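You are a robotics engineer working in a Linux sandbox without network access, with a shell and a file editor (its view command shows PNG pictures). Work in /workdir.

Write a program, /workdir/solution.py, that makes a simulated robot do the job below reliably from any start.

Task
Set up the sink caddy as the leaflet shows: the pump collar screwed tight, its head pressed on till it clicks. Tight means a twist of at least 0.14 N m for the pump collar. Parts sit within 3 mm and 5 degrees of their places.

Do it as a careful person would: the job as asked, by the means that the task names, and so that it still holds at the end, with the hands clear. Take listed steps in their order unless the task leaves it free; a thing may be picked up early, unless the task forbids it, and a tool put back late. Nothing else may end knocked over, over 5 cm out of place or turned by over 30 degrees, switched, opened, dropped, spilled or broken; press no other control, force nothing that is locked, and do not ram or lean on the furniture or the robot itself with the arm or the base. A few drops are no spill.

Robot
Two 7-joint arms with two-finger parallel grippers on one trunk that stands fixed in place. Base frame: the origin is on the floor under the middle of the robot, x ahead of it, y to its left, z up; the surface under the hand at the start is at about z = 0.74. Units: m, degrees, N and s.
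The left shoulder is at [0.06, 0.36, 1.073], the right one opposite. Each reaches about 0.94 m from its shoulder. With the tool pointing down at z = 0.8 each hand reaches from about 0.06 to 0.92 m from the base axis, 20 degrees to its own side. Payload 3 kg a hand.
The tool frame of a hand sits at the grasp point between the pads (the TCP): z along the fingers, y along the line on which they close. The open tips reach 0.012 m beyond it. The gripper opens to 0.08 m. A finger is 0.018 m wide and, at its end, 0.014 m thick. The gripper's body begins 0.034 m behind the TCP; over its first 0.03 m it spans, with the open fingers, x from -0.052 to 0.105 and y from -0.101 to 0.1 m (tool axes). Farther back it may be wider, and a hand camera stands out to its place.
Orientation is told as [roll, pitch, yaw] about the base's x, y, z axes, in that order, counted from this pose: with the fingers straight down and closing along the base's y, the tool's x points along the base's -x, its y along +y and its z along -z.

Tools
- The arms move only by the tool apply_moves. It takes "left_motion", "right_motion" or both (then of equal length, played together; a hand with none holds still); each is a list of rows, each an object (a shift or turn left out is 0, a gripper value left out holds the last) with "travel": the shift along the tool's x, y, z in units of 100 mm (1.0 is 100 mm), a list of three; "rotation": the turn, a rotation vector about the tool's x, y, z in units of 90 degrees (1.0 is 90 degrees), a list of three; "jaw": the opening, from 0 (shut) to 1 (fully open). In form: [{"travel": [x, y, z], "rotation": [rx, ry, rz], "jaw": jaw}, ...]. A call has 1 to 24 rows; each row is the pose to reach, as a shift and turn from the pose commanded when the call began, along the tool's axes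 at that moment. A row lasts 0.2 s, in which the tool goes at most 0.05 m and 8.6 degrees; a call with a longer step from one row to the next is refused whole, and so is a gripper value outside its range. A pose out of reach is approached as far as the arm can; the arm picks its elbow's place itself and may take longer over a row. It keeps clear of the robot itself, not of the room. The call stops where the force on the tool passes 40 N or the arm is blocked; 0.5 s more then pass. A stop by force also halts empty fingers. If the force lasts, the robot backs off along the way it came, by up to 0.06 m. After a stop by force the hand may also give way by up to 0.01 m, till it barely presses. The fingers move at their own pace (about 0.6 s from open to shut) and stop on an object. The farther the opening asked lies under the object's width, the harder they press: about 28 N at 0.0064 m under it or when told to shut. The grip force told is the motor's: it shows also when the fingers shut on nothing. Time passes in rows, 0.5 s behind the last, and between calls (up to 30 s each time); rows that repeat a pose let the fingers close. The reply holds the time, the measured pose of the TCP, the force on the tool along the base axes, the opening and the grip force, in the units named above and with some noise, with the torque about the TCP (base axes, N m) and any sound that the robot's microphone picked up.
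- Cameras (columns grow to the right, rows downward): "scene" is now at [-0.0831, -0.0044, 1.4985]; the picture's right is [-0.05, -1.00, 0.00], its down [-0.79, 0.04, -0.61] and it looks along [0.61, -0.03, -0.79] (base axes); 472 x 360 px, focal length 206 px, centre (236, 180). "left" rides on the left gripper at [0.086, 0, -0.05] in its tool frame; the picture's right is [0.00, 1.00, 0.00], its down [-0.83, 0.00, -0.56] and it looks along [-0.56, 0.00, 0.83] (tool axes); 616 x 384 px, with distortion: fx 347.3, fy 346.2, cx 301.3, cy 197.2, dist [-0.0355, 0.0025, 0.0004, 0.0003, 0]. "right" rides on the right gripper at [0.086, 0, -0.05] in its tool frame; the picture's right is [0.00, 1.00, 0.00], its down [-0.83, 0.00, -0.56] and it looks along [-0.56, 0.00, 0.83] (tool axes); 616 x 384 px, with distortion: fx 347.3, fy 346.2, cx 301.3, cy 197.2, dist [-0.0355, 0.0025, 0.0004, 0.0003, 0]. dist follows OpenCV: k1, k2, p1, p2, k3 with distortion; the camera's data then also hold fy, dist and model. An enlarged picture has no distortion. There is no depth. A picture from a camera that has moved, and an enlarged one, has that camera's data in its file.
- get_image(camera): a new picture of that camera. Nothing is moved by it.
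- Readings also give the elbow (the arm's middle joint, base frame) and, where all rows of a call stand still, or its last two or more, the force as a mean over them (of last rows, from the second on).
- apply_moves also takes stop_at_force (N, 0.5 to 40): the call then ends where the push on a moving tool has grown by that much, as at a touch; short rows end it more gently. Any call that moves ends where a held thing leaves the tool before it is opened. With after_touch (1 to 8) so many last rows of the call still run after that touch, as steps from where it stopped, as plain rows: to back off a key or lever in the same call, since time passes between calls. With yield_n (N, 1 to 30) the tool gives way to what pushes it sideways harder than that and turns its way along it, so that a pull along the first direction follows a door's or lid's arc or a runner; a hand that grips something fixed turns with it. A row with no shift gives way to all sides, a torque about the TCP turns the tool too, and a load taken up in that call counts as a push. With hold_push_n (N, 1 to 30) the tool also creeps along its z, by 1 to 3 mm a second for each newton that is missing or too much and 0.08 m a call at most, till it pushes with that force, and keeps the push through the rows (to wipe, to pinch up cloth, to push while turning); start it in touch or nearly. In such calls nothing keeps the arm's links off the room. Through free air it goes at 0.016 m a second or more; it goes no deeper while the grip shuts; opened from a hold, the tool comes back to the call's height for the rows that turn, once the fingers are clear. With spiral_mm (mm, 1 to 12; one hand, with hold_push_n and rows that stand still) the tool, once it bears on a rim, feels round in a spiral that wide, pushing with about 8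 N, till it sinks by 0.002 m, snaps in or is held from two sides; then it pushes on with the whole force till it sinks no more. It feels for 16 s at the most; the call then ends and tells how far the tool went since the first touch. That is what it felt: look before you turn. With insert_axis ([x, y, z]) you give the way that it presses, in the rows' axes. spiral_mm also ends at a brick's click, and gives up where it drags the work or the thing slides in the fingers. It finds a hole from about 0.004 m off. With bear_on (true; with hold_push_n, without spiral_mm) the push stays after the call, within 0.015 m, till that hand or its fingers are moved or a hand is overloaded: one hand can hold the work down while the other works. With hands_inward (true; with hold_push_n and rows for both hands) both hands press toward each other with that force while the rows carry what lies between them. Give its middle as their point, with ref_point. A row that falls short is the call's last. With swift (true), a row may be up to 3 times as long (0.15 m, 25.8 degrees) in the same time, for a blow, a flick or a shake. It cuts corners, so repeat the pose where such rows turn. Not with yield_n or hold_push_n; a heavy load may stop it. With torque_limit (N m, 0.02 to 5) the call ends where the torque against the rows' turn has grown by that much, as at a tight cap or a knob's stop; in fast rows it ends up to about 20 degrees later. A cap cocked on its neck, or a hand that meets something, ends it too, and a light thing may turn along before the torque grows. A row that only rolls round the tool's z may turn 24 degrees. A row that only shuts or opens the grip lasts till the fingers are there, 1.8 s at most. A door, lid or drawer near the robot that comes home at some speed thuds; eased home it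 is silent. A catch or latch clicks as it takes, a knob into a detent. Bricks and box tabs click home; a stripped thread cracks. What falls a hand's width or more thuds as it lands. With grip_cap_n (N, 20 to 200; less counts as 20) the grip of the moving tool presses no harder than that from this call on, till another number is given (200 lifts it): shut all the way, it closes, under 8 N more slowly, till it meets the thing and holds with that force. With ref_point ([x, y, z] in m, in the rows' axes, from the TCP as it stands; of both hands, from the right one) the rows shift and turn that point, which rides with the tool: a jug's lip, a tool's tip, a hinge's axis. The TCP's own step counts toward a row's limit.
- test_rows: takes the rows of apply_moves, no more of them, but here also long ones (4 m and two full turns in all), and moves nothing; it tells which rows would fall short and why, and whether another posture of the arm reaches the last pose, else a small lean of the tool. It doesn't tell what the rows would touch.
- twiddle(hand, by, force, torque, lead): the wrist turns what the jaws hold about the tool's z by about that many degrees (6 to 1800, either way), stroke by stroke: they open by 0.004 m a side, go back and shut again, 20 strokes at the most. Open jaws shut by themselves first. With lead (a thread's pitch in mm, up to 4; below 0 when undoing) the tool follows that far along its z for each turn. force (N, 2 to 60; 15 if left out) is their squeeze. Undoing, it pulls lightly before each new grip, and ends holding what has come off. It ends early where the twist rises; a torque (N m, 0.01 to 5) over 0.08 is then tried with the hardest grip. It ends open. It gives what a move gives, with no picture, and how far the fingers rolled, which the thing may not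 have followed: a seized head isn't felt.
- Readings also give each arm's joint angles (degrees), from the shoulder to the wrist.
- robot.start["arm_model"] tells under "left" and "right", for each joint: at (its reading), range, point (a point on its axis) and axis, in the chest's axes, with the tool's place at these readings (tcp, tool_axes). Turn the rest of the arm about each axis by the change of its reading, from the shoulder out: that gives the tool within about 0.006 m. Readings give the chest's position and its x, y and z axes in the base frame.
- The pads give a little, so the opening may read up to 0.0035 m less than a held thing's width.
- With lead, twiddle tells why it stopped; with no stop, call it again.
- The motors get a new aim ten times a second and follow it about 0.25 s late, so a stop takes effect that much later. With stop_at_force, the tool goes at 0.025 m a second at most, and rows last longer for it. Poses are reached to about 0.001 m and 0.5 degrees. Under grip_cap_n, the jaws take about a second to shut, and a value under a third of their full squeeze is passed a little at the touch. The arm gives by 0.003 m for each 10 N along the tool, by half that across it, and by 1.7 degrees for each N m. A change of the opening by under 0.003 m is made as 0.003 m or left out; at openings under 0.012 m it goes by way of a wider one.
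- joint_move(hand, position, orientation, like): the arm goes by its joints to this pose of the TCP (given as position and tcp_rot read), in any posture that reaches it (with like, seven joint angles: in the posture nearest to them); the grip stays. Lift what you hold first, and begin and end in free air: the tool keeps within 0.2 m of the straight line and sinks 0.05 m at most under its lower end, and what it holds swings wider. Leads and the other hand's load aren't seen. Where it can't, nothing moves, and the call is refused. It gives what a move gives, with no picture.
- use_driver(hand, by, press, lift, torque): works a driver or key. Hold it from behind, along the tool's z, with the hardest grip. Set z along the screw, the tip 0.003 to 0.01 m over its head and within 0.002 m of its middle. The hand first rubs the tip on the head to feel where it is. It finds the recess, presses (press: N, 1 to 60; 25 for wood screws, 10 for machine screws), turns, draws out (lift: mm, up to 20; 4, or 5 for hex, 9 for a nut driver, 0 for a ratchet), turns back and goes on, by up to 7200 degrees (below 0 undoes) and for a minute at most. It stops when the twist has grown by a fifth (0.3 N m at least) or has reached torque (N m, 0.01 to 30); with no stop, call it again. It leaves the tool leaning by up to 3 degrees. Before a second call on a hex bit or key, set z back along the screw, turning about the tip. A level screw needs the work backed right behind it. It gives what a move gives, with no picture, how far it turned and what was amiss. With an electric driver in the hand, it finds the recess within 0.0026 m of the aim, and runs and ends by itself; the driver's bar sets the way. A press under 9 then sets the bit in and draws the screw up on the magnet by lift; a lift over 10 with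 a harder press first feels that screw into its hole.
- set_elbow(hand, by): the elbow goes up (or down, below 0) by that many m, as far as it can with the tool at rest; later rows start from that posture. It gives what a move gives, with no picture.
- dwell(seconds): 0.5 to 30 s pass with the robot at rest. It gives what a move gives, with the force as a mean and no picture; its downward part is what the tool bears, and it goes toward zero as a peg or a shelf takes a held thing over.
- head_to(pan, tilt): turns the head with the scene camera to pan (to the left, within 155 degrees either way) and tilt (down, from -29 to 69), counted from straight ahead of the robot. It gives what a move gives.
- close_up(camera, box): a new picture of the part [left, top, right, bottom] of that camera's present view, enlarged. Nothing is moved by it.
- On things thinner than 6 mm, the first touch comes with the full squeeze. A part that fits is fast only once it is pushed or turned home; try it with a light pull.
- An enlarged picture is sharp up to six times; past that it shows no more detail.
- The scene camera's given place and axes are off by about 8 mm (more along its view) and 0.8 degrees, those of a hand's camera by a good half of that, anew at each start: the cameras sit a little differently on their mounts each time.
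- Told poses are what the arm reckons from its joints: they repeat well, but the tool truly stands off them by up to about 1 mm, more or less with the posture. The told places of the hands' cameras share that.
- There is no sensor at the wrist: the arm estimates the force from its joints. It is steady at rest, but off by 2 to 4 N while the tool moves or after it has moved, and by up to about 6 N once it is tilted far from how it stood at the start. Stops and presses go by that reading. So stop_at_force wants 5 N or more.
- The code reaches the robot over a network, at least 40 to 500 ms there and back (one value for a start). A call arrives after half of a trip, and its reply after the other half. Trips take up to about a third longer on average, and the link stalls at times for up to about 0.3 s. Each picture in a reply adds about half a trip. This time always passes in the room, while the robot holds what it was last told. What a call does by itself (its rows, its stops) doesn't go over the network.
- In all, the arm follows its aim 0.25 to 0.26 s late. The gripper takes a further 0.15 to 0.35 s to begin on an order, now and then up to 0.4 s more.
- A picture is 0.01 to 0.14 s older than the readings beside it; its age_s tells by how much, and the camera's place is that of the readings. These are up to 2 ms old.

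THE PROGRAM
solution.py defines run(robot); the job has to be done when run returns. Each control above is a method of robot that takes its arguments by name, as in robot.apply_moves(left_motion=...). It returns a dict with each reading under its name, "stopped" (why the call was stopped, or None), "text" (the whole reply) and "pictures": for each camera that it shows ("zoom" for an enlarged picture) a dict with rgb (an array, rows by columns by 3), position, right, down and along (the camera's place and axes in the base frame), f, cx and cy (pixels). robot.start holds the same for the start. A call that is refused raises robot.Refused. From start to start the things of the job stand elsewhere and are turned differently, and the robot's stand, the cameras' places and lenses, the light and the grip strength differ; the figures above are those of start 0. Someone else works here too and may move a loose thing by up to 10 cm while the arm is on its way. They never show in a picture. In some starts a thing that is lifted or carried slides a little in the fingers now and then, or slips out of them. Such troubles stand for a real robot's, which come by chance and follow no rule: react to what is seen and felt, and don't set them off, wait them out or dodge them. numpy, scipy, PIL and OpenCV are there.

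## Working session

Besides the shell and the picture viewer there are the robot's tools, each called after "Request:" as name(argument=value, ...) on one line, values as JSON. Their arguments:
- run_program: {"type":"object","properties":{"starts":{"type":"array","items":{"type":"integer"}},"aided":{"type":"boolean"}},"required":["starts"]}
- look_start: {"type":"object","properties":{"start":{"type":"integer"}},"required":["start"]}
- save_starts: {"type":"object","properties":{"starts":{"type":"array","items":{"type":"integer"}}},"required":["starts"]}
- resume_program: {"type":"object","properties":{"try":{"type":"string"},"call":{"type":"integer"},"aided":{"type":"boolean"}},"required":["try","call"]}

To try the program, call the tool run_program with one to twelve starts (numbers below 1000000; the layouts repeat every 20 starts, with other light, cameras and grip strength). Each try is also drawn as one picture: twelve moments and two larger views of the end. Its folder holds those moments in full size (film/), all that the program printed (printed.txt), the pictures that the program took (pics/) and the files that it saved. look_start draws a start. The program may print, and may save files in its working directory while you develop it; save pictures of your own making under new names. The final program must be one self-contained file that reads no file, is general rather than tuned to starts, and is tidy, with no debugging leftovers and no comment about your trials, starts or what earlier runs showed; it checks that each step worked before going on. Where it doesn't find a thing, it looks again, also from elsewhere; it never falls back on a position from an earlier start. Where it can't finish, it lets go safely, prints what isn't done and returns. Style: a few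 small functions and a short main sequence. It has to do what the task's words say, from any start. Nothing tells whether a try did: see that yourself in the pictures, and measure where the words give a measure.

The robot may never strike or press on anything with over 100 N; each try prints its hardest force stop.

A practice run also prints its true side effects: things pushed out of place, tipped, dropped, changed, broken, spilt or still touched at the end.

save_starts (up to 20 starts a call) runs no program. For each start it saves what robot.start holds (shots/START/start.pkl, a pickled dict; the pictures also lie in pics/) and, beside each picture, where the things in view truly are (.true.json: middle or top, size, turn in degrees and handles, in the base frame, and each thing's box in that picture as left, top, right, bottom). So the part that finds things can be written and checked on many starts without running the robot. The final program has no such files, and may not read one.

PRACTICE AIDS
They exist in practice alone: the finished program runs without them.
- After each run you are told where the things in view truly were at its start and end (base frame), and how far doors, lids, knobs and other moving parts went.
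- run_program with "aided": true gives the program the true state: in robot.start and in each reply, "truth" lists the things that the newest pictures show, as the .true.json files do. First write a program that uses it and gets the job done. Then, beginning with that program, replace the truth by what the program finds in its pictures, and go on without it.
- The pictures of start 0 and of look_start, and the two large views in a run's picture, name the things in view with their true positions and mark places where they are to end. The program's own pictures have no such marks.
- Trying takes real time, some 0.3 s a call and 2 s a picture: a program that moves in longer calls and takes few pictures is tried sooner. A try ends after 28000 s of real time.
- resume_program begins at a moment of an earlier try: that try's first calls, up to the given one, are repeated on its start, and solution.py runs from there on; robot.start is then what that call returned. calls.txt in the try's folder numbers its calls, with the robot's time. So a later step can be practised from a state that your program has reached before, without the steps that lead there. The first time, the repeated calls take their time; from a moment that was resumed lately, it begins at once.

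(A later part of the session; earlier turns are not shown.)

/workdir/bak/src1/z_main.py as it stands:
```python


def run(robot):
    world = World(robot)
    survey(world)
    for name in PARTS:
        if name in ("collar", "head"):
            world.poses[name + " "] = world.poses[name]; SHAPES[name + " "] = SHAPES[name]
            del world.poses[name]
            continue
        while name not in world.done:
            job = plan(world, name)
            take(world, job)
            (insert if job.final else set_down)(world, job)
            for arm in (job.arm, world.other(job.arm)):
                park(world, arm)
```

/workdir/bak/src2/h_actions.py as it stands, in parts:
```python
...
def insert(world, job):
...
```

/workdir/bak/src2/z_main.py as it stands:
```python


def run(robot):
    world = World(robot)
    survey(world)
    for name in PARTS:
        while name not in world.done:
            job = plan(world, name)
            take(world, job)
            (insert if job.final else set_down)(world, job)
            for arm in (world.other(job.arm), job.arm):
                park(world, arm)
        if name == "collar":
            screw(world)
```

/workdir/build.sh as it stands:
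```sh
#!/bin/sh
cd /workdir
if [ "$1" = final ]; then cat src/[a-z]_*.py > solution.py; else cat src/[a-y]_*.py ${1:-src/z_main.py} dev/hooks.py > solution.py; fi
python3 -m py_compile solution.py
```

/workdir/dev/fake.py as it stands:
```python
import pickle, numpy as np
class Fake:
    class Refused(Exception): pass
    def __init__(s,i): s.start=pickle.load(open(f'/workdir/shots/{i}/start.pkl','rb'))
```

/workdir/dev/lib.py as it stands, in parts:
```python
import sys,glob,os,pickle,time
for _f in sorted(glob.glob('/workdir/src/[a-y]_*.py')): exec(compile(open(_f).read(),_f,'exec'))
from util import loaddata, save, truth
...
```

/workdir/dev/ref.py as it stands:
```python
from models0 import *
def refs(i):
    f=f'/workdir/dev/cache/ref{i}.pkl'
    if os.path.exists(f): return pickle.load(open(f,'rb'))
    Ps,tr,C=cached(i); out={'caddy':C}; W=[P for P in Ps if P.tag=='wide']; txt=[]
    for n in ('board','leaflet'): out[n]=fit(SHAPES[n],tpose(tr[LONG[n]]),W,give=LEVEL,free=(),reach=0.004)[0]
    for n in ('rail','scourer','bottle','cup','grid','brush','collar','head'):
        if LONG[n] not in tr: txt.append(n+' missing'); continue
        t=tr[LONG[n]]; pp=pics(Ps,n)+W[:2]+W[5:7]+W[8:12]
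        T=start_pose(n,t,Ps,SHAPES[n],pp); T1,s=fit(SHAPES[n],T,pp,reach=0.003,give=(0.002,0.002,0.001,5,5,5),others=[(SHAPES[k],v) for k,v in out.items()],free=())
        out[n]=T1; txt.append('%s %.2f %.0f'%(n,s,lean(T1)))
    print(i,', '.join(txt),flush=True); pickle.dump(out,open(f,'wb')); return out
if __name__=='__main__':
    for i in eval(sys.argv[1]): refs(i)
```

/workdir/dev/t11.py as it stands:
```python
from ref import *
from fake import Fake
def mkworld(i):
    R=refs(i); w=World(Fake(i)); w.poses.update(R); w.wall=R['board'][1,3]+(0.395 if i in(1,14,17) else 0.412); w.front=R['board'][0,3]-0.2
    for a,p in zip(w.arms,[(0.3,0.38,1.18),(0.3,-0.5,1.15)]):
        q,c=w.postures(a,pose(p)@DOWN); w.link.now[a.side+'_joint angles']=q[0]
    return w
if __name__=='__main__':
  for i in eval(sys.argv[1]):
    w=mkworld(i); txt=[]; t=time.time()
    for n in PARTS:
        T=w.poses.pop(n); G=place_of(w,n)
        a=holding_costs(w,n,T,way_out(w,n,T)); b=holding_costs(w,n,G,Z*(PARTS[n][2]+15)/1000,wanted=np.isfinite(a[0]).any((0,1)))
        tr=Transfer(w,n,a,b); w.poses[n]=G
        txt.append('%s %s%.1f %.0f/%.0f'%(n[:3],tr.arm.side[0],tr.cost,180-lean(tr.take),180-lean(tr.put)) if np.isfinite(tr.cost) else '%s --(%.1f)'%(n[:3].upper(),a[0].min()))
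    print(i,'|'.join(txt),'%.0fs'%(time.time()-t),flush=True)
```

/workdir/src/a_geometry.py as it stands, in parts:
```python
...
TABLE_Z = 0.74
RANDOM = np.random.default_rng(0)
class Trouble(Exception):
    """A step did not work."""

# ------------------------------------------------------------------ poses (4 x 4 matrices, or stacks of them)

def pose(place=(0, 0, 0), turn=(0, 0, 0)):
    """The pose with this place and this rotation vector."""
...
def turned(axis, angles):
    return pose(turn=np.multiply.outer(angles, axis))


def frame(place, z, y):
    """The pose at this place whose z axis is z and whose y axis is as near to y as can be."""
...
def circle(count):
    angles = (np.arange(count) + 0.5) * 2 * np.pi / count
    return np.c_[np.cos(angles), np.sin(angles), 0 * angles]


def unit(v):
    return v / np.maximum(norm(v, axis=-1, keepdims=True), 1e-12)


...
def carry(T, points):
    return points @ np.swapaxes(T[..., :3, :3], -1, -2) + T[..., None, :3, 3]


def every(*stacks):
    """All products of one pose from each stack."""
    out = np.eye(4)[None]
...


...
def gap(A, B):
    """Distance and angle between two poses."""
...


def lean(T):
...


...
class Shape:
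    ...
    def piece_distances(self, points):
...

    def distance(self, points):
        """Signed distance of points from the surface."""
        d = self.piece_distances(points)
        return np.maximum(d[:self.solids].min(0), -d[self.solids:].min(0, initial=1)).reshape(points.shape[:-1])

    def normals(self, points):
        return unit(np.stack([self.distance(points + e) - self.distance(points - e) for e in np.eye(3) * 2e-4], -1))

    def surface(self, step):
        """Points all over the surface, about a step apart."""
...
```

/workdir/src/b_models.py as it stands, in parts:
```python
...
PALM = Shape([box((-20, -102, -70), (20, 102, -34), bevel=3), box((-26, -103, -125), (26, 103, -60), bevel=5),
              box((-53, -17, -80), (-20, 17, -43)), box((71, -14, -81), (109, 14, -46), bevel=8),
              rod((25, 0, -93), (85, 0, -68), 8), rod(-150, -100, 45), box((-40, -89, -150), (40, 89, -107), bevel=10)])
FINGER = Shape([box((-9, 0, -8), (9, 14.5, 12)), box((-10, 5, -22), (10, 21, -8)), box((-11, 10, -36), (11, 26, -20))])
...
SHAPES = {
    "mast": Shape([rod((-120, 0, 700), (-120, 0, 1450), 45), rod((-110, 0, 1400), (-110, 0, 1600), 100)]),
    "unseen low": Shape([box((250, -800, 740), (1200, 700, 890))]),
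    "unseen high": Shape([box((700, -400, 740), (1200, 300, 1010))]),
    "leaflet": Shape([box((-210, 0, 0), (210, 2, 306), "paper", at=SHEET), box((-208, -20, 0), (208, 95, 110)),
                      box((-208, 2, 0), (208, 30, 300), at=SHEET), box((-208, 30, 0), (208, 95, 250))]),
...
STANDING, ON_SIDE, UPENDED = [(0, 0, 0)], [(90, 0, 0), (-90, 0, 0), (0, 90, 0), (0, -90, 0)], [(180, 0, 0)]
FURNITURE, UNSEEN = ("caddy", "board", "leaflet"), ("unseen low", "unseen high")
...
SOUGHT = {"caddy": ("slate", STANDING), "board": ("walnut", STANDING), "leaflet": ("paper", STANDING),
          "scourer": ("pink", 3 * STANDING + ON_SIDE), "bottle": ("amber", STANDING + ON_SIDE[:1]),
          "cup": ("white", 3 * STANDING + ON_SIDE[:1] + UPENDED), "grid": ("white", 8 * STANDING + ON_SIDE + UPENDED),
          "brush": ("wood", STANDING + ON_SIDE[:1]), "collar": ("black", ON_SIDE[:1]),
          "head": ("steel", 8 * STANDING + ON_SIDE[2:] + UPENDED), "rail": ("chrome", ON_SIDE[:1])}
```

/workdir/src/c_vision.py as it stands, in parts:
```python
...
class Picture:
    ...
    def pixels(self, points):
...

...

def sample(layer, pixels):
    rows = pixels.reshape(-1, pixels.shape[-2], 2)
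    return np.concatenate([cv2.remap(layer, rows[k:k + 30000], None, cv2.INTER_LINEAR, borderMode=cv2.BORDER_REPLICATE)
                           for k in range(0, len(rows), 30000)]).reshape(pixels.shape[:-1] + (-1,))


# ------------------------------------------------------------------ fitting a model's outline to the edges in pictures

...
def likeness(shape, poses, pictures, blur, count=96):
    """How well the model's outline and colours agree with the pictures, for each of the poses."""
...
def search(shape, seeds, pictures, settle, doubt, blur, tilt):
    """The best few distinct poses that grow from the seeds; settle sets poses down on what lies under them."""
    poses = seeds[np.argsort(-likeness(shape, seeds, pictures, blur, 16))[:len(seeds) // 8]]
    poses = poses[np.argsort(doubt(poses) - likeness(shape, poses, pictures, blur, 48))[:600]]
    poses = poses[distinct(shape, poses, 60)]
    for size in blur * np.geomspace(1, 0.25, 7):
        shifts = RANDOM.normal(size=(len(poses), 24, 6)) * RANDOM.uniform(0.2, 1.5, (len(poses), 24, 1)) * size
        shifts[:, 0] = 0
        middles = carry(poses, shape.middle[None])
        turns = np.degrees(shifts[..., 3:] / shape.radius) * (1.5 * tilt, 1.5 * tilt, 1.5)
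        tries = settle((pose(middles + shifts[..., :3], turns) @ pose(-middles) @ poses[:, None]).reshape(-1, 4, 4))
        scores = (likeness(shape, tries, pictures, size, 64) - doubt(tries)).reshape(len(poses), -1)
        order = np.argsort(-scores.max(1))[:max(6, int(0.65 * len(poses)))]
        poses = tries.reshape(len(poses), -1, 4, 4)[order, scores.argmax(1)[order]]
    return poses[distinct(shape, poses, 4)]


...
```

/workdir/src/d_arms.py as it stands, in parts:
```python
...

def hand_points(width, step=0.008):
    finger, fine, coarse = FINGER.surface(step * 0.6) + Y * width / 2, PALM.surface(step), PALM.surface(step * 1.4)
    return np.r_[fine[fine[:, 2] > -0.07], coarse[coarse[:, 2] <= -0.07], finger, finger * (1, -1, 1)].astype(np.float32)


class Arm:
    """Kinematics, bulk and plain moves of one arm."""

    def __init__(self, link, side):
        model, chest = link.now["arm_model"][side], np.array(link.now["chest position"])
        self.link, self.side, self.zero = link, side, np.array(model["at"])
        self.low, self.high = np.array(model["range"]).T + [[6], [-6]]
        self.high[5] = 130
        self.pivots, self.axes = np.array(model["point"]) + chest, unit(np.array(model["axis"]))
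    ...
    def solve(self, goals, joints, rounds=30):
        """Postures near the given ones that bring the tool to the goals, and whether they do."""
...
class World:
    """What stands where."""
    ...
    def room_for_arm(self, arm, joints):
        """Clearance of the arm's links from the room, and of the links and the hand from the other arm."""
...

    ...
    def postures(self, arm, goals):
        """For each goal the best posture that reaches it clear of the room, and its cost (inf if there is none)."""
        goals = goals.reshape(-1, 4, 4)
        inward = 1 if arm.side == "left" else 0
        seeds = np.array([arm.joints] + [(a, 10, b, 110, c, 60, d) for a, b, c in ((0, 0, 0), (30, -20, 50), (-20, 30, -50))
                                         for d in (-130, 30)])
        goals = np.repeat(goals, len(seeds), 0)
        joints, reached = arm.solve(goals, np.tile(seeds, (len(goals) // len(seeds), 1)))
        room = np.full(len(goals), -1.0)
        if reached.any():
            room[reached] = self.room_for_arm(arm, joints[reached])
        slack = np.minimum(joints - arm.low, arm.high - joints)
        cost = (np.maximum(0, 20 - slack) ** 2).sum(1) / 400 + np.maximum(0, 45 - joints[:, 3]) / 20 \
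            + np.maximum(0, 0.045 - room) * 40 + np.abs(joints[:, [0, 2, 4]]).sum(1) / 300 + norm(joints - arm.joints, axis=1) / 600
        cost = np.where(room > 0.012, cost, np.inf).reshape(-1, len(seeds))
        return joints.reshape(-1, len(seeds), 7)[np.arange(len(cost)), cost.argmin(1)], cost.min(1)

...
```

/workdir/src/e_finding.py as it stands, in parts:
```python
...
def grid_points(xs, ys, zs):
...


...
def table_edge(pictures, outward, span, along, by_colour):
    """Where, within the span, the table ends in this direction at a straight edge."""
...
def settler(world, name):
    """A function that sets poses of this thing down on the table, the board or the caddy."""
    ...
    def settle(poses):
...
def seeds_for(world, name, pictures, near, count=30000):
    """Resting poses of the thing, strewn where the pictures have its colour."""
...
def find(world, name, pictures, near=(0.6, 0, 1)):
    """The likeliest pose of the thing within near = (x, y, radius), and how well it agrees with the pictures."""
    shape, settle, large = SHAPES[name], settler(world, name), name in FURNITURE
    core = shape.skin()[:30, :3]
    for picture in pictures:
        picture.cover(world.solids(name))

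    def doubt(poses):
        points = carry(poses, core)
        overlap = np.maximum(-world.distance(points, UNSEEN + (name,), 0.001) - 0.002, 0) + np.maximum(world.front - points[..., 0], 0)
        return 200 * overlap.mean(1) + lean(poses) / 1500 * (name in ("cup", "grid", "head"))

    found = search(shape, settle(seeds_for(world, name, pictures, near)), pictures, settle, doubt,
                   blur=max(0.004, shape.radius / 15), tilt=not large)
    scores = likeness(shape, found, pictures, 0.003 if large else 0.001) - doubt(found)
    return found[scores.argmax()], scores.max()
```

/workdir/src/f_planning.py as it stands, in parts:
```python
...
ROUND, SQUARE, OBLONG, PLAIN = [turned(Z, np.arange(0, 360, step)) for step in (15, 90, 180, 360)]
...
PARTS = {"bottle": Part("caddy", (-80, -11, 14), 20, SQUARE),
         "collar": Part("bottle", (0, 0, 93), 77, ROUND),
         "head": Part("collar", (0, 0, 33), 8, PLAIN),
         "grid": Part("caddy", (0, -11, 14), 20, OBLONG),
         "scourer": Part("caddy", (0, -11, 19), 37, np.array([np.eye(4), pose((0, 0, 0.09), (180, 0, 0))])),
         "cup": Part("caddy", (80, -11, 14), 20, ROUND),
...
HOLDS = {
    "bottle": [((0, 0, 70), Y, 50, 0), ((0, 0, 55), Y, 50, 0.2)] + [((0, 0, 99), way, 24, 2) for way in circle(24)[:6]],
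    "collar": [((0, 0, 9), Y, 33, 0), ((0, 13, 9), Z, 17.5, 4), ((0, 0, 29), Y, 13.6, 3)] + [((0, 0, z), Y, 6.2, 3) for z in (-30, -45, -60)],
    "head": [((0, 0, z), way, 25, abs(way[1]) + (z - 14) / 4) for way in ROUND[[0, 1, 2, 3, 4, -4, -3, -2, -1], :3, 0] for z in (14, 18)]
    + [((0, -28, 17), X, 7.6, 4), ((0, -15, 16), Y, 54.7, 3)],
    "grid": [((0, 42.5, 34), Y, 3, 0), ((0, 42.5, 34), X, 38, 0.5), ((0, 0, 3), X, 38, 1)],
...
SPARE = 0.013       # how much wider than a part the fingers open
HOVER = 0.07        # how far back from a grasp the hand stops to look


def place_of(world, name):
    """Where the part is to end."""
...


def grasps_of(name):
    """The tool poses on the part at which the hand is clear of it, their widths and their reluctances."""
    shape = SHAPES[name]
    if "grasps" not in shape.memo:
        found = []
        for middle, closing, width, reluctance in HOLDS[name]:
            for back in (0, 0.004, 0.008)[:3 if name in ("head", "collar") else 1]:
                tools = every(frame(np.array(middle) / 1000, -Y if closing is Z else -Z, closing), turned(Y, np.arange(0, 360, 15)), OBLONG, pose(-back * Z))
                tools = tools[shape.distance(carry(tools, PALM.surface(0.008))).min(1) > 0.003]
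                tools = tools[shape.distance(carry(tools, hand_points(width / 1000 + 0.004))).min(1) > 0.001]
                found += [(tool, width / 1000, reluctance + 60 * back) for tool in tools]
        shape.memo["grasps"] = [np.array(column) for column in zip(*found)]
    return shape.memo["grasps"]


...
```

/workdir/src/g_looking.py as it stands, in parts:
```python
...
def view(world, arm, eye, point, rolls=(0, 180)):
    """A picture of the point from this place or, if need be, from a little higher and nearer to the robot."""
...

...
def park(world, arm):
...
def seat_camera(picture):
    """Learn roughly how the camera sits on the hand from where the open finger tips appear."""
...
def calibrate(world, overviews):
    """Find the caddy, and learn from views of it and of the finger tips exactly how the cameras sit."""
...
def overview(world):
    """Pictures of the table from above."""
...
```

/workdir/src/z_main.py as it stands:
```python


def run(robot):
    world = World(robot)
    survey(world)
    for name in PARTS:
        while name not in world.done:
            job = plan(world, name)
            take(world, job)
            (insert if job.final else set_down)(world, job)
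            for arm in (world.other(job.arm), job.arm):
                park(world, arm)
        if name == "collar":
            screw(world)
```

```bash
cd /workdir && export OPENBLAS_NUM_THREADS=1 && cat > dev/ed.py <<'E'
def sub(f,a,b,n=1):
    f='/workdir/src/'+f; s=open(f).read(); assert a in s,(f,a); open(f,'w').write(s.replace(a,b) if n==0 else s.replace(a,b,n))
def cut(f,a,b,new):
    f='/workdir/src/'+f; s=open(f).read(); i=s.index(a); j=s.index(b,i) if b else len(s); open(f,'w').write(s[:i]+new+s[j:])
A,B,C,D,E,F,G,H,Zm='a_geometry.py b_models.py c_vision.py d_arms.py e_finding.py f_planning.py g_looking.py h_actions.py z_main.py'.split()
E
cd dev && python3 - <<'EOF'
from ed import *
sub(A,'''# ------------------------------------------------------------------ poses''','''def in_batches(size, function, *stacks):
    """The function of the stacks, worked out for a few of their entries at a time."""
    return np.concatenate([function(*[stack[k:k + size] for stack in stacks]) for k in range(0, max(len(stacks[0]), 1), size)])


# ------------------------------------------------------------------ poses''')
cut(A,'    def distance(self, points):','    def normals','''    def distance(self, points):
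        """Signed distance of points from the surface."""
        def of(some):
            d = self.piece_distances(some)
            return np.maximum(d[:self.solids].min(0), -d[self.solids:].min(0, initial=1))
        return in_batches(20000, of, points.reshape(-1, 3)).reshape(points.shape[:-1])

''')
cut(C,'def sample(','# -----','''def sample(layer, pixels):
    values = in_batches(30000, lambda rows: cv2.remap(layer, rows, None, cv2.INTER_LINEAR, borderMode=cv2.BORDER_REPLICATE),
                        pixels.reshape(-1, pixels.shape[-2], 2))
    return values.reshape(pixels.shape[:-1] + (-1,))


''')
sub(C,'''    poses = seeds[np.argsort(-likeness(shape, seeds, pictures, blur, 16))[:len(seeds) // 8]]
''','''    first = in_batches(5000, lambda some: likeness(shape, some, pictures, blur, 16), seeds)
    poses = seeds[np.argsort(-first)[:len(seeds) // 8]]
''')
sub(E,'settle(seeds_for(world, name, pictures, near))','in_batches(1000, settle, seeds_for(world, name, pictures, near))')
cut(D,'def hand_points(','class Arm','''def hand_points(widths, step=0.008):
    """Points all over the hand, for each of these openings."""
    finger, fine, coarse = FINGER.surface(step * 0.6), PALM.surface(step), PALM.surface(step * 1.4)
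    palm = np.r_[fine[fine[:, 2] > -0.07], coarse[coarse[:, 2] <= -0.07]]
    spread = np.r_[0 * palm, 0 * finger + Y / 2, 0 * finger - Y / 2]
    return np.float32(np.r_[palm, finger, finger * (1, -1, 1)] + np.multiply.outer(widths, spread))


def hand_room(distance, tools, widths):
    """The least of the distances of the hand's points, for each tool pose and opening."""
    return in_batches(100, lambda some, theirs: distance(carry(np.float32(some), hand_points(theirs))).min(1), tools, widths)


''')
sub(D,'joints, reached = arm.solve(goals, np.tile(seeds, (len(goals) // len(seeds), 1)))','joints, reached = arm.solve(goals, np.tile(seeds, (len(goals) // len(seeds), 1)))')
sub(D,'room[reached] = self.room_for_arm(arm, joints[reached])','room[reached] = in_batches(1000, lambda some: self.room_for_arm(arm, some), joints[reached])')
sub(F,'''"head": [((0, 0, z), way, 25, abs(way[1]) + (z - 14) / 4) for way in ROUND[[0, 1, 2, 3, 4, -4, -3, -2, -1], :3, 0] for z in (14, 18)]
    + [''','''"head": [(z * Z + 7 * abs(way[1]) * aside, way, 25, 2 * abs(way[1]) + (z - 14) / 4)
             for way, aside, _ in ROUND[np.arange(-4, 5), :3, :3].swapaxes(1, 2) for z in (14, 18)]
    + [''')
cut(F,'def grasps_of(',None,'''Grasps = namedtuple("Grasps", "tools widths costs")     # tool poses on a part, and the width and reluctance of each


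def valid(name, grasps):
    """Those of the grasps at which only the pads meet the part."""
    distance = SHAPES[name].distance
    for back, spare, need in ((0, 0.004, 0.001), (0, SPARE, 0.002), (0.015, SPARE, 0.002), (0.03, SPARE, 0.002)):
        keep = hand_room(distance, grasps.tools @ pose(-back * Z), grasps.widths + spare) > need
        grasps = Grasps(*[column[keep] for column in grasps])
    return grasps


def joined(*sets):
    return Grasps(*map(np.concatenate, zip(*sets)))


def grasps_of(name):
    memo, backs = SHAPES[name].memo, (0, 0.004, 0.008) if name in ("head", "collar") else (0,)
    if "grasps" not in memo:
        found = [(tool, width / 1000, reluctance + 60 * back) for middle, closing, width, reluctance in HOLDS[name] for back in backs
                 for tool in every(frame(np.array(middle) / 1000, -Y if closing is Z else -Z, closing),
                                   turned(Y, np.arange(0, 360, 15)), OBLONG, pose(-back * Z))]
        memo["grasps"] = valid(name, Grasps(*map(np.array, zip(*found))))
    return memo["grasps"]


def way_out(world, name, T):
    """The shift, upward if possible, by which the part comes free of what is around it."""
    ways = unit(np.r_[[Z], Z + 0.4 * circle(8), Z + circle(8)])
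    points = carry(T, SHAPES[name].surface(0.004)) + ways[:, None, None] * np.linspace(0.015, 0.075, 7)[:, None, None]
    room = world.distance(points, (name,), 0.006).min((1, 2))
    return 0.075 * (Z if name == "rail" else ways[(room + 0.02 * ways[:, 2]).argmax()])


def tools_on(name, T, grasps):
    """The tool poses of the grasps, for each of the part's symmetries."""
    if PARTS[name].turns is ROUND and lean(T) > 3:
        T = frame(T[:3, 3], T[:3, 2], np.cross(Z, T[:3, 2]))
    return every(T, PARTS[name].turns, grasps.tools).reshape(-1, len(grasps.tools), 4, 4)


def clearance(world, tools, widths, shift, skip, least=TIGHT):
    """The room that the open hand has on its way to the tool poses and away from them by the shift."""
    room, widths = np.where(lean(tools) > 85, AMPLE, -1), np.broadcast_to(widths, tools.shape[:-2])
    for back, share in ((0, 0), (0.012, 0), (0.03, 0), (0.05, 0), (HOVER, 0), (0, 0.25), (0, 0.5), (0, 0.75), (0, 1)):
        left = room >= least
        here = hand_room(lambda points: world.distance(points, skip, AMPLE),
                         pose(share * shift + 0.001 * Z) @ tools[left] @ pose(-back * Z), widths[left] + SPARE)
        room[left] = np.minimum(room[left], here if back or share else np.where(here < TIGHT, here, AMPLE))
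    return room


def odd_grasps(world, name):
    """Grasps a little off those that come nearest to fitting into a tight spot."""
    T, grasps = world.poses[name], grasps_of(name)
    tools = tools_on(name, T, grasps)
    room = clearance(world, tools, grasps.widths, way_out(world, name, T), (name,), -0.012)
    turn, k = np.unravel_index(np.repeat(np.argsort(-room, axis=None)[:40], 60), room.shape)
    shifts = RANDOM.uniform(-1, 1, (len(k), 6)) * (0.005, 0, 0.003, 8, 8, 8)
    odd = valid(name, Grasps(grasps.tools[k] @ pose(shifts[:, :3], shifts[:, 3:]), grasps.widths[k], grasps.costs[k] + 3))
    room = clearance(world, tools_on(name, T, odd)[np.unique(turn)], odd.widths, way_out(world, name, T), (name,)).max(0)
    return Grasps(*[column[np.argsort(-room)[:60]] for column in odd])


class Holds:
    """For each arm and grasp of a part at T: the cost, the tool's pose and the posture, coming or going by the shift."""

    def __init__(self, world, name, T, shift, grasps, skip=()):
        self.T, self.shift, tools = T, shift, tools_on(name, T, grasps)
        room = clearance(world, tools, grasps.widths, shift, skip + (name,))
        cost = grasps.costs / 2 + ((180 - lean(tools)) / 60) ** 2 + ((AMPLE - room) / 0.007) ** 2
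        free = room >= TIGHT
        costs, joints = np.full((2,) + cost.shape, np.inf), np.zeros((2,) + cost.shape + (7,))
        for side, arm in enumerate(world.arms if free.any() else ()):
            joints[side][free], effort = world.postures(arm, tools[free])
            for ends in (tools[free] @ pose(-HOVER * Z), pose(shift) @ tools[free]):
                there, reached = arm.solve(ends, joints[side][free])
                reached &= (np.abs(there - joints[side][free]).max(1) < 45) & (world.room_for_arm(arm, there) > 0.012)
                effort[~reached] = np.inf
            costs[side][free] = cost[free] + effort
        turn, (side, grasp) = costs.argmin(1), np.indices((2, len(grasps.tools)))
        self.costs, self.tools, self.joints = costs.min(1), tools[turn, grasp], joints[side, turn, grasp]


Hold = namedtuple("Hold", "T shift tool joints")
Job = namedtuple("Job", "name arm width take put final")     # one transfer; final if it ends at the part's place


def free_spots(world, name, avoid):
    """Roomy places on the table, best first and well apart."""
    spots = grid_points((world.front + 0.07, 0.75, 0.02), (-0.55, world.wall - 0.14, 0.02), [TABLE_Z + 0.01]).reshape(-1, 3)
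    low = world.distance(spots, (name,), 0.1, floor=False)
    high = np.min([world.distance(spots + z * Z, (name, "board", "caddy"), 0.16, floor=False) for z in (0.03, 0.1)], 0)
    worth = high + np.minimum(low, 0.08) + 0.1 * (1 - norm(spots[:, :2] - (0.45, -0.1), axis=1))
    worth[low < SHAPES[name].radius + 0.01] = 0
    for place in avoid:
        worth[norm(spots[:, :2] - place[:2], axis=1) < 0.2] = 0
    while worth.max() > 0:
        spot = spots[worth.argmax()]
        worth[norm(spots - spot, axis=1) < 0.15] = 0
        yield spot


def resting_poses(world, name, T, avoid):
    """Poses in which the part, which is now at T, could be set down for a while."""
    rests = [rest for rest in dict.fromkeys(SOUGHT[name][1]) if rest not in UPENDED]
    for spot in list(free_spots(world, name, avoid))[:3]:
        for rest in rests if lean(T) > 45 else rests[:1]:
            yaws = PLAIN if PARTS[name].turns is ROUND and rest in STANDING else SQUARE
            yield from settler(world, name)(every(pose(spot), yaws, pose(turn=rest), pose(-SHAPES[name].middle)))


def first_holds(world, name):
    """The grasps to choose from, and their holds of the part as it is now: in a hand, or at rest."""
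    grasps = grasps_of(name)
    for side, arm in enumerate(world.arms):
        if arm.load:
            grasps = joined(grasps, Grasps([inv(arm.load.T)], [arm.load.width], [0]))
            holds = Holds(world, name, arm.pose @ arm.load.T, 0 * Z, grasps)
            holds.costs[:], holds.costs[side, -1] = np.inf, 0
            return grasps, holds
    T = world.poses[name]
    holds = Holds(world, name, T, way_out(world, name, T), grasps)
    if holds.costs.min() > 5:
        grasps = joined(grasps, odd_grasps(world, name))
        holds = Holds(world, name, T, holds.shift, grasps)
    return grasps, holds


def cheapest_chain(holds, final, direct):
    """The cost of the cheapest chain of transfers from the first holds to the second, or to any, and its first stop."""
    costs = np.array([[(a.costs + b.costs).min() for b in holds] for a in holds])
    costs = np.where((np.arange(len(holds)) == 1) & final, costs, 1.5 + costs / 2)
    costs[0, 1] += 0 if direct else 100
    totals, before = dijkstra(costs, indices=0, return_predecessors=True)
    end = stop = 1 if final else 1 + totals[1:].argmin()
    while before[stop] > 0:
        stop = before[stop]
    return totals[end], stop


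def plan(world, name, direct=True, away_from=()):
    """The next transfer that brings the part nearer to its place or, if places are given, away from them."""
    grasps, first = first_holds(world, name)
    if np.isinf(first.costs.min()):
        if away_from:
            raise Trouble(f"no way to take the {name}")
        return plan(world, blocker_of(world, name), away_from=[first.T[:3, 3]])
    holds, final, cost = [first], not away_from, np.inf
    places = [(place_of(world, name), PARTS[name].depth / 1000)] * final
    for T, depth in places + [(T, 0) for T in resting_poses(world, name, first.T, away_from)]:
        holds.append(Holds(world, name, T, (depth + 0.015) * Z, grasps))
        cost, stop = cheapest_chain(holds, final, direct)
        if cost < 4.5 + first.costs.min() * (not depth):
            break
    if np.isinf(cost):
        raise Trouble(f"no way to bring the {name} to its place")
    k = np.unravel_index((first.costs + holds[stop].costs).argmin(), first.costs.shape)
    take, put = [Hold(h.T, h.shift, h.tools[k], h.joints[k]) for h in (first, holds[stop])]
    return Job(name, world.arms[k[0]], grasps.widths[k[1]], take, put, final and stop == 1)


def blocker_of(world, name):
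    """The loose part that is most in the way of taking this one."""
    T, loose = world.poses[name], [other for other in PARTS if other not in world.done + [name, "rail"]]
    loose.sort(key=lambda other: gap(T, world.poses[other])[0])
    for count in range(1, len(loose) + 1):
        if np.isfinite(Holds(world, name, T, 0.075 * Z, grasps_of(name), tuple(loose[:count])).costs.min()):
            return loose[count - 1]
    raise Trouble(f"no way to take the {name}")
''')
sub(F,'HOVER = 0.07        # how far back from a grasp the hand stops to look\n','HOVER = 0.07        # how far back from a grasp the hand stops to look\nTIGHT, AMPLE = 0.0025, 0.012        # the least room that the hand needs, and all that it needs\n')
EOF
cat > t14.py <<'E'
from t11 import *
import resource
def whole(w):
    txt=[]; t=time.time()
    for n in PARTS:
        for k in range(5):
            try: p=plan(w,n)
            except Trouble as e: txt.append('FAIL %s'%e); break
            h=p.take; r=clearance(w,h.tool[None],p.width,h.shift,(p.name,))[0]
            txt.append('%s %s w%.0f %.0f/%.0f'%(p.name[:3],p.arm.side[0],1000*p.width,180-lean(p.take.tool),180-lean(p.put.tool))+(' r%.1f'%(1000*r))*int(r<0.007)+('' if p.final else ' via%.0f'%lean(p.put.T))); w.poses[p.name]=p.put.T
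            if p.final: break
        else: txt.append('FAIL loop')
        w.poses[n]=place_of(w,n); w.done.append(n)
    return '|'.join(txt)+' %.0fs %dMB'%(time.time()-t,resource.getrusage(0).ru_maxrss>>10)
if __name__=='__main__':
    for i in eval(sys.argv[1]): print(i,whole(mkworld(i)),flush=True)
E
(timeout 560 python3 t14.py "[5,7,19,0,1,2,3,4,6,8]" > /tmp/p1.txt 2>&1 & timeout 560 python3 t14.py "range(9,19)" > /tmp/p2.txt 2>&1; wait); cat /tmp/p1.txt /tmp/p2.txt
```

```text
5 bot r w50 0/0|FAIL no way to take the collar|hea l w25 13/15|gri r w3 0/0|sco r w30 0/0 via0|sco r w68 0/0|cup r w54 0/0|bru r w30 44/45|rai l w8 15/15 35s 131MB
7 bot l w50 1/0|col l w6 33/16 via90|col r w33 45/45|hea r w25 2/0|gri r w3 9/0|sco l w30 0/0 via0|sco r w68 15/15|cup r w54 15/0|bru r w30 0/0|rai l w8 0/0 61s 178MB
19 bot l w50 1/0|col r w33 29/60|hea r w25 3/0|gri l w3 1/0|sco r w30 30/30 via0|sco r w68 0/0|cup r w54 0/0|bru l w30 1/0 via90|bru l w30 45/45 via0|bru r w30 0/0|rai l w8 15/15 42s 178MB
0 bot r w50 1/0|col r w14 15/0 via90|col r w33 45/45|hea r w25 1/30|gri r w3 0/0|sco l w30 15/15 via0|sco r w68 15/15|cup r w54 0/0|bru l w30 29/30|rai l w8 1/0 40s 178MB
1 bot l w50 16/0|col r w33 15/0 via90|col r w33 45/45|hea r w25 2/0|gri l w38 0/0 via0|gri r w3 0/0|sco r w30 30/30 via0|sco r w68 0/0|cup r w54 0/0|bru r w30 0/0|rai r w8 30/30 44s 178MB
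2 bot r w50 0/0|col l w33 30/60|hea l w25 1/0|gri r w3 1/0|sco r w30 0/0 via0|sco r w68 0/0|cup r w54 0/0|bru r w30 0/0|rai l w8 15/15 27s 178MB
3 bot l w50 0/0|col r w6 17/15 r6.3 via90|col r w33 45/45|hea r w25 1/0|gri l w3 0/0 r3.0|sco r w30 15/15 via0|sco r w68 0/0|cup r w54 0/0|bru r w30 45/45|rai l w8 0/0 46s 178MB
4 bot l w50 1/0 via90|bot r w50 45/45|col r w33 15/90|hea l w25 29/30|gri l w3 16/0|sco r w30 0/0 via0|sco r w68 0/0|cup r w54 0/0|bru r w30 0/0|rai l w8 15/15 34s 178MB
6 bot l w50 0/0|col l w14 44/45|hea l w25 16/15|gri l w3 1/0|sco l w30 0/0 via0|sco r w68 15/15|cup r w54 0/0|bru l w30 15/15|rai l w8 1/0 28s 178MB
8 bot r w50 0/0|col l w33 43/45 r6.1|hea r w25 15/15|gri r w3 18/15 via0|gri l w3 0/0|sco l w30 15/15 via0|sco r w68 30/30|cup r w54 30/30 via0|cup r w54 0/0|bru l w30 30/30|rai r w8 0/0 33s 178MB
9 bot l w50 0/0|col l w33 15/90|hea l w25 3/0|gri l w3 26/0|sco l w30 15/15 r6.2 via0|sco r w68 0/0|cup r w54 21/0|bru r w30 15/15|rai l w8 15/15 35s 172MB
10 bot l w50 0/0 via90|bot r w50 45/45|col l w14 26/7 via90|col r w33 45/45|hea l w25 2/0|gri r w3 1/0|sco l w30 0/0 via0|sco r w68 15/15|cup l w54 0/0|bru r w30 15/15|rai l w8 0/0 62s 197MB
11 bot r w50 1/0|col r w6 5/0 via90|col r w33 30/60|hea r w25 1/0|gri l w3 0/0|sco l w30 15/15 via0|sco r w68 15/15|cup r w54 0/0|bru l w30 14/15|rai r w8 15/15 44s 197MB
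12 bot l w50 0/0|col r w6 2/0 via90|col r w33 45/45|hea r w25 2/0|gri r w3 0/0|sco r w30 1/0 via0|sco r w68 0/0|cup r w54 2/0|bru l w30 16/15|rai l w8 15/15 42s 197MB
13 bot r w50 45/45|col r w33 46/45|hea l w25 3/0 r5.3|gri r w3 15/15 via0|gri r w3 0/0|sco r w30 15/15 via0|sco r w68 0/0|cup l w54 0/0 via0|cup r w54 0/0|bru r w30 1/0|rai l w8 15/15 33s 197MB
14 bot r w50 16/15|col r w33 28/60|hea r w25 14/15|gri l w3 0/0|sco r w30 0/0 via0|sco r w68 0/0|cup r w54 0/0|bru l w30 0/0|rai l w8 0/0 27s 197MB
15 bot l w50 0/0|col l w33 1/90|hea l w25 28/30|gri l w38 15/15 via0|gri l w3 0/0|sco l w30 0/0 via0|sco r w68 15/15|cup r w54 0/0|bru l w30 0/0|rai l w8 0/0 31s 197MB
16 bot r w50 14/0|col r w33 15/90|hea r w25 2/0|gri l w3 15/15 via0|gri l w3 0/0|sco l w30 15/15 via0|sco r w68 30/30|cup r w54 0/0|bru r w30 1/0|rai l w8 1/0 28s 197MB
17 bot r w50 1/0|col r w33 15/90|hea l w25 16/15|gri l w38 24/15 via0|gri r w3 0/0|sco r w30 0/0 via0|sco r w68 0/0|cup r w54 0/0|bru r w30 30/30|rai l w8 15/15 28s 197MB
18 bot r w50 0/0|col r w33 20/75|hea l w25 15/15|gri r w3 25/0|sco r w30 0/0 via0|sco r w68 0/0|cup r w54 14/0|bru l w30 30/30 via0|bru r w30 15/15|rai r w8 15/15 35s 197MB
```

```bash
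cd /workdir/dev && export OPENBLAS_NUM_THREADS=1 && cat > /tmp/a.py <<'E'
import sys; sys.path.insert(0,'/workdir/dev')
from t11 import *
w=mkworld(5); n='collar'; w.poses['bottle']=place_of(w,'bottle'); T=w.poses[n]; print(lean(T),T[:3,3],way_out(w,n,T))
g=grasps_of(n); print([(x,(g.widths==x).sum()) for x in np.unique(g.widths)])
tools=tools_on(n,T,g); room=clearance(w,tools,g.widths,way_out(w,n,T),(n,),-0.012)
for x in np.unique(g.widths): r=room[:,g.widths==x]; print(x,np.sort(r.ravel())[-4:])
g2,h=first_holds(w,n); print(len(g2.tools),len(g.tools),h.costs.min())
E
python3 /tmp/a.py
```

```text
89.01728598363812 [0.7019 0.3199 0.7564] [0.    0.    0.075]
[(np.float64(0.0062), np.int64(272)), (np.float64(0.0136), np.int64(28)), (np.float64(0.033), np.int64(112))]
0.0062 [-0.0011 -0.0011 -0.001  -0.001 ]
0.0136 [-0.0015 -0.0015  0.0017  0.0017]
0.033 [-0.0044 -0.0044 -0.0044 -0.0044]
472 412 inf
```

```bash
cd /workdir/dev && export OPENBLAS_NUM_THREADS=1 && python3 - <<'EOF'
from ed import *
sub(F,'((0, 13, 9), Z, 17.5, 4)','((0, 13.5, 8.75), Z, 17.5, 4)')
sub(F,'((0, 0.004, 0.001), (0, SPARE, 0.002), (0.015, SPARE, 0.002), (0.03, SPARE, 0.002))','((0, 0.004, 0.001), (0, SPARE, 0.0018), (0.015, SPARE, 0.0018), (0.03, SPARE, 0.0018))')
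EOF
python3 /tmp/a.py
cat > t34.py <<'E'
from t14 import *
def synth(seed):
    g=np.random.default_rng(seed); w=mkworld(int(g.integers(20))); B=w.poses['board'][:3,3]; names=['bottle','collar','head','grid','cup','brush']
    for n in names: del w.poses[n]
    for n in names:
        rest=SOUGHT[n][1][0] if g.random()<0.8 or n in('cup','grid','head') else SOUGHT[n][1][-1]
        while True:
            T=settler(w,n)((pose(B+np.r_[g.uniform(-0.15,0.19),g.uniform(-0.28,0.26),0],(0,0,g.uniform(0,360)))@pose(turn=rest)@pose(-SHAPES[n].middle))[None])[0]
            p=carry(T,SHAPES[n].surface(0.004)); m=carry(T,SHAPES[n].middle)[0]
            if w.distance(p+0.006*Z,(),0.01).min()>0.004 and w.distance(p,('board',),0.01,floor=False).min()>0.008 and m[2]<0.81 and (p[:,2].min()<0.741 or w.distance(np.r_[m[:2],0.75][None],(),0.01,floor=False)[0]<0): break
        w.poses[n]=T
    return w
if __name__=='__main__':
    for s in eval(sys.argv[1]):
        r=whole(synth(s)); print(s,[x for x in r.split('|') if 'FAIL' in x or ' r' in x[6:]],r.count('|')+1,r.split()[-2],flush=True)
E
nohup python3 t34.py "range(60)" > /tmp/synth.txt 2>&1 &
```

```text
89.01728598363812 [0.7019 0.3199 0.7564] [0.    0.    0.075]
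[(np.float64(0.0062), np.int64(276)), (np.float64(0.0136), np.int64(28)), (np.float64(0.0175), np.int64(6)), (np.float64(0.033), np.int64(112))]
0.0062 [-0.0011 -0.0011 -0.001  -0.001 ]
0.0136 [-0.0015 -0.0015  0.0017  0.0017]
0.0175 [0.012 0.012 0.012 0.012]
0.033 [-0.0044 -0.0044 -0.0044 -0.0044]
422 422 2.827105557877947
```

```bash
cd /workdir && cat > /tmp/sv_main.py <<'E'


def run(robot):
    world = World(robot)
    left, right = world.arms
    world.poses.update(dict.fromkeys(UNSEEN, np.eye(4)))
    pictures = [view(world, arm, (0.55, y, 1.22), (0.58, y, TABLE_Z), (180,)) for arm, y in ((right, -0.22), (left, 0.25))]
    for picture in pictures:
        seat_camera(picture)
    park(world, left)
    ahead = [view(world, right, (0.45, -0.1, 1.22), (0.88, -0.05, 0.83), (0,))]
    pictures += calibrate(world, pictures)
    world.front = table_edge(pictures, -X, (0.15, 0.55), (-0.5, 0.5), True).min() - 0.005
    world.wall = table_edge(pictures, Y, (0.47, 0.8), (0.4, 0.9), False).min() + 0.005
    pictures += overview(world)
E
./build.sh /tmp/sv_main.py
```

```text
(no output)
```

Request:
run_program(starts=[21,23,24,25,26,27,29,30], aided=true)

```text
start 21: the program ran to its end; ended at 111 s after 59 calls; force stops 0; side effects: none; picture: runs/015_start21/film.png
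truly, at the start (base frame, m): sink caddy middle [0.648, -0.238, 0.757], turned -98.0 degrees; cloth rail middle [0.719, 0.237, 0.822], turned -9.0 degrees; drip grid middle [0.656, 0.34, 0.773], turned 180.0 degrees; pink scourer middle [0.623, 0.267, 0.797], turned -99.0 degrees; brush cup middle [0.494, 0.007, 0.759], turned -2.0 degrees; palm brush middle [0.649, 0.04, 0.79], turned -178.0 degrees; amber bottle middle [0.521, 0.249, 0.794], turned -28.0 degrees; pump collar middle [0.746, -0.251, 0.756], turned -119.0 degrees; pump head middle [0.705, 0.033, 0.763], turned 171.0 degrees; caddy parts board middle [0.638, 0.169, 0.789], turned -99.0 degrees
truly, at the end (base frame, m): sink caddy middle [0.648, -0.238, 0.757], turned -98.0 degrees; cloth rail middle [0.719, 0.237, 0.822], turned -9.0 degrees; drip grid middle [0.656, 0.34, 0.773], turned 180.0 degrees; pink scourer middle [0.623, 0.267, 0.797], turned -99.0 degrees; brush cup middle [0.494, 0.007, 0.759], turned -2.0 degrees; palm brush middle [0.649, 0.04, 0.79], turned -178.0 degrees; amber bottle middle [0.521, 0.249, 0.794], turned -28.0 degrees; pump collar middle [0.746, -0.251, 0.756], turned -119.0 degrees; pump head middle [0.705, 0.033, 0.763], turned 171.0 degrees

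start 23: the program ran to its end; ended at 111 s after 57 calls; force stops 0; side effects: none; picture: runs/015_start23/film.png
truly, at the start (base frame, m): sink caddy middle [0.616, -0.156, 0.757], turned -90.0 degrees; cloth rail middle [0.655, 0.28, 0.822], turned 0.0 degrees; drip grid middle [0.723, 0.224, 0.761], turned -53.0 degrees; pink scourer middle [0.555, 0.295, 0.797], turned -90.0 degrees; brush cup middle [0.48, -0.046, 0.759], turned 19.0 degrees; palm brush middle [0.432, 0.368, 0.761], turned 84.0 degrees; amber bottle middle [0.576, 0.128, 0.801], turned 95.0 degrees; pump collar middle [0.643, 0.142, 0.767], turned 143.0 degrees; pump head middle [0.474, 0.107, 0.751], turned 63.0 degrees; caddy parts board middle [0.585, 0.2, 0.789], turned -90.0 degrees
truly, at the end (base frame, m): sink caddy middle [0.616, -0.156, 0.757], turned -90.0 degrees; cloth rail middle [0.655, 0.28, 0.822], turned 0.0 degrees; drip grid middle [0.723, 0.224, 0.761], turned -53.0 degrees; pink scourer middle [0.555, 0.295, 0.797], turned -90.0 degrees; brush cup middle [0.48, -0.046, 0.759], turned 19.0 degrees; palm brush middle [0.432, 0.368, 0.761], turned 84.0 degrees; amber bottle middle [0.576, 0.128, 0.801], turned 95.0 degrees; pump collar middle [0.643, 0.142, 0.767], turned 143.0 degrees; pump head middle [0.474, 0.107, 0.751], turned 63.0 degrees

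start 24: the program ran to its end; ended at 122 s after 56 calls; force stops 0; side effects: none; picture: runs/015_start24/film.png
truly, at the start (base frame, m): sink caddy middle [0.605, -0.21, 0.757], turned -90.0 degrees; cloth rail middle [0.655, 0.23, 0.822], turned 0.0 degrees; drip grid middle [0.511, 0.356, 0.772], turned -30.0 degrees; pink scourer middle [0.555, 0.245, 0.797], turned -90.0 degrees; brush cup middle [0.444, 0.049, 0.759], turned -57.0 degrees; palm brush middle [0.514, 0.147, 0.79], turned -34.0 degrees; amber bottle middle [0.75, 0.005, 0.766], turned -69.0 degrees; pump collar middle [0.49, -0.079, 0.756], turned -48.0 degrees; pump head middle [0.71, 0.191, 0.751], turned 93.0 degrees; caddy parts board middle [0.585, 0.15, 0.789], turned -90.0 degrees; caddy leaflet middle [0.897, -0.053, 0.873], turned -91.0 degrees
truly, at the end (base frame, m): sink caddy middle [0.605, -0.21, 0.757], turned -90.0 degrees; cloth rail middle [0.655, 0.23, 0.822], turned 0.0 degrees; drip grid middle [0.511, 0.356, 0.772], turned -30.0 degrees; pink scourer middle [0.555, 0.245, 0.797], turned -90.0 degrees; brush cup middle [0.444, 0.049, 0.759], turned -57.0 degrees; palm brush middle [0.514, 0.147, 0.79], turned -34.0 degrees; amber bottle middle [0.75, 0.005, 0.766], turned -69.0 degrees; pump collar middle [0.49, -0.079, 0.756], turned -48.0 degrees; pump head middle [0.71, 0.191, 0.751], turned 93.0 degrees

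start 25: the program ran to its end; ended at 126 s after 55 calls; force stops 0; side effects: none; picture: runs/015_start25/film.png
truly, at the start (base frame, m): sink caddy middle [0.594, -0.216, 0.757], turned -83.0 degrees; cloth rail middle [0.655, 0.23, 0.822], turned 0.0 degrees; drip grid middle [0.44, 0.249, 0.761], turned 48.0 degrees; pink scourer middle [0.555, 0.245, 0.797], turned -90.0 degrees; brush cup middle [0.512, -0.017, 0.771], turned -63.0 degrees; palm brush middle [0.424, 0.146, 0.762], turned -84.0 degrees; amber bottle middle [0.725, 0.026, 0.789], turned 134.0 degrees; pump collar middle [0.707, 0.306, 0.756], turned -71.0 degrees; pump head middle [0.717, 0.159, 0.751], turned -22.0 degrees; caddy parts board middle [0.585, 0.15, 0.789], turned -90.0 degrees
truly, at the end (base frame, m): sink caddy middle [0.594, -0.216, 0.757], turned -83.0 degrees; cloth rail middle [0.655, 0.23, 0.822], turned 0.0 degrees; drip grid middle [0.44, 0.249, 0.761], turned 48.0 degrees; pink scourer middle [0.555, 0.245, 0.797], turned -90.0 degrees; brush cup middle [0.512, -0.017, 0.771], turned -63.0 degrees; palm brush middle [0.424, 0.146, 0.762], turned -84.0 degrees; amber bottle middle [0.725, 0.026, 0.789], turned 134.0 degrees; pump collar middle [0.707, 0.306, 0.756], turned -71.0 degrees; pump head middle [0.717, 0.159, 0.751], turned -22.0 degrees

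start 26: the program ran to its end; ended at 120 s after 57 calls; force stops 0; side effects: none; picture: runs/015_start26/film.png
truly, at the start (base frame, m): sink caddy middle [0.559, -0.135, 0.757], turned -108.0 degrees; cloth rail middle [0.605, 0.33, 0.822], turned 0.0 degrees; drip grid middle [0.516, 0.512, 0.761], turned 111.0 degrees; pink scourer middle [0.505, 0.345, 0.797], turned -90.0 degrees; brush cup middle [0.402, 0.202, 0.759], turned -156.0 degrees; palm brush middle [0.564, 0.44, 0.79], turned -93.0 degrees; amber bottle middle [0.618, 0.084, 0.801], turned 45.0 degrees; pump collar middle [0.528, 0.058, 0.767], turned -87.0 degrees; pump head middle [0.627, 0.17, 0.763], turned 91.0 degrees; caddy parts board middle [0.535, 0.25, 0.789], turned -90.0 degrees
truly, at the end (base frame, m): sink caddy middle [0.559, -0.135, 0.757], turned -108.0 degrees; cloth rail middle [0.605, 0.33, 0.822], turned 0.0 degrees; drip grid middle [0.516, 0.512, 0.761], turned 111.0 degrees; pink scourer middle [0.505, 0.345, 0.797], turned -90.0 degrees; brush cup middle [0.402, 0.202, 0.759], turned -156.0 degrees; palm brush middle [0.564, 0.44, 0.79], turned -93.0 degrees; amber bottle middle [0.618, 0.084, 0.801], turned 45.0 degrees; pump collar middle [0.528, 0.058, 0.767], turned -87.0 degrees; pump head middle [0.627, 0.17, 0.763], turned 91.0 degrees

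start 27: the program ran to its end; ended at 103 s after 57 calls; force stops 0; side effects: none; picture: runs/015_start27/film.png
truly, at the start (base frame, m): sink caddy middle [0.562, -0.172, 0.757], turned -59.0 degrees; cloth rail middle [0.605, 0.28, 0.822], turned 0.0 degrees; drip grid middle [0.657, 0.132, 0.768], turned -62.0 degrees; pink scourer middle [0.505, 0.295, 0.797], turned -90.0 degrees; brush cup middle [0.649, 0.045, 0.765], turned -70.0 degrees; palm brush middle [0.447, 0.14, 0.79], turned -56.0 degrees; amber bottle middle [0.674, 0.296, 0.789], turned -69.0 degrees; pump collar middle [0.672, 0.209, 0.756], turned 74.0 degrees; pump head middle [0.52, 0.067, 0.763], turned -57.0 degrees; caddy leaflet middle [0.835, -0.056, 0.873], turned -88.0 degrees; caddy parts board middle [0.535, 0.2, 0.789], turned -90.0 degrees
truly, at the end (base frame, m): sink caddy middle [0.562, -0.172, 0.757], turned -59.0 degrees; cloth rail middle [0.605, 0.28, 0.822], turned 0.0 degrees; drip grid middle [0.657, 0.132, 0.768], turned -62.0 degrees; pink scourer middle [0.505, 0.295, 0.797], turned -90.0 degrees; brush cup middle [0.649, 0.045, 0.765], turned -70.0 degrees; palm brush middle [0.447, 0.14, 0.79], turned -56.0 degrees; amber bottle middle [0.674, 0.296, 0.789], turned -69.0 degrees; pump collar middle [0.672, 0.209, 0.756], turned 74.0 degrees; pump head middle [0.52, 0.067, 0.763], turned -57.0 degrees

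start 29: the program ran to its end; ended at 106 s after 59 calls; force stops 0; side effects: none; picture: runs/015_start29/film.png
truly, at the start (base frame, m): sink caddy middle [0.681, -0.11, 0.757], turned -93.0 degrees; cloth rail middle [0.755, 0.33, 0.822], turned 0.0 degrees; drip grid middle [0.596, 0.472, 0.767], turned 119.0 degrees; pink scourer middle [0.655, 0.345, 0.797], turned -90.0 degrees; brush cup middle [0.582, 0.193, 0.767], turned 47.0 degrees; palm brush middle [0.722, 0.118, 0.79], turned 76.0 degrees; amber bottle middle [0.845, 0.363, 0.789], turned -173.0 degrees; pump collar middle [0.816, 0.041, 0.756], turned 71.0 degrees; pump head middle [0.804, 0.153, 0.751], turned -121.0 degrees; caddy parts board middle [0.685, 0.25, 0.789], turned -90.0 degrees
truly, at the end (base frame, m): sink caddy middle [0.681, -0.11, 0.757], turned -93.0 degrees; cloth rail middle [0.755, 0.33, 0.822], turned 0.0 degrees; drip grid middle [0.596, 0.472, 0.767], turned 119.0 degrees; pink scourer middle [0.655, 0.345, 0.797], turned -90.0 degrees; brush cup middle [0.582, 0.193, 0.767], turned 47.0 degrees; palm brush middle [0.722, 0.118, 0.79], turned 76.0 degrees; amber bottle middle [0.845, 0.363, 0.789], turned -173.0 degrees; pump collar middle [0.816, 0.041, 0.756], turned 71.0 degrees; pump head middle [0.804, 0.153, 0.751], turned -121.0 degrees

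start 30: the program ran to its end; ended at 125 s after 57 calls; force stops 0; side effects: none; picture: runs/015_start30/film.png
truly, at the start (base frame, m): sink caddy middle [0.564, -0.109, 0.757], turned -91.0 degrees; cloth rail middle [0.605, 0.33, 0.822], turned 0.0 degrees; drip grid middle [0.393, 0.281, 0.761], turned -74.0 degrees; pink scourer middle [0.505, 0.345, 0.797], turned -90.0 degrees; brush cup middle [0.517, 0.413, 0.771], turned -138.0 degrees; palm brush middle [0.45, -0.005, 0.778], turned 5.0 degrees; amber bottle middle [0.69, 0.038, 0.766], turned -31.0 degrees; pump collar middle [0.657, 0.2, 0.756], turned 71.0 degrees; pump head middle [0.427, 0.094, 0.751], turned -161.0 degrees; caddy parts board middle [0.535, 0.25, 0.789], turned -90.0 degrees; caddy leaflet middle [0.846, 0.012, 0.873], turned -95.0 degrees
truly, at the end (base frame, m): sink caddy middle [0.564, -0.109, 0.757], turned -91.0 degrees; cloth rail middle [0.605, 0.33, 0.822], turned 0.0 degrees; drip grid middle [0.393, 0.281, 0.761], turned -74.0 degrees; pink scourer middle [0.505, 0.345, 0.797], turned -90.0 degrees; brush cup middle [0.517, 0.413, 0.771], turned -138.0 degrees; palm brush middle [0.45, -0.005, 0.778], turned 5.0 degrees; amber bottle middle [0.69, 0.038, 0.766], turned -31.0 degrees; pump collar middle [0.657, 0.2, 0.756], turned 71.0 degrees; pump head middle [0.427, 0.094, 0.751], turned -161.0 degrees
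```

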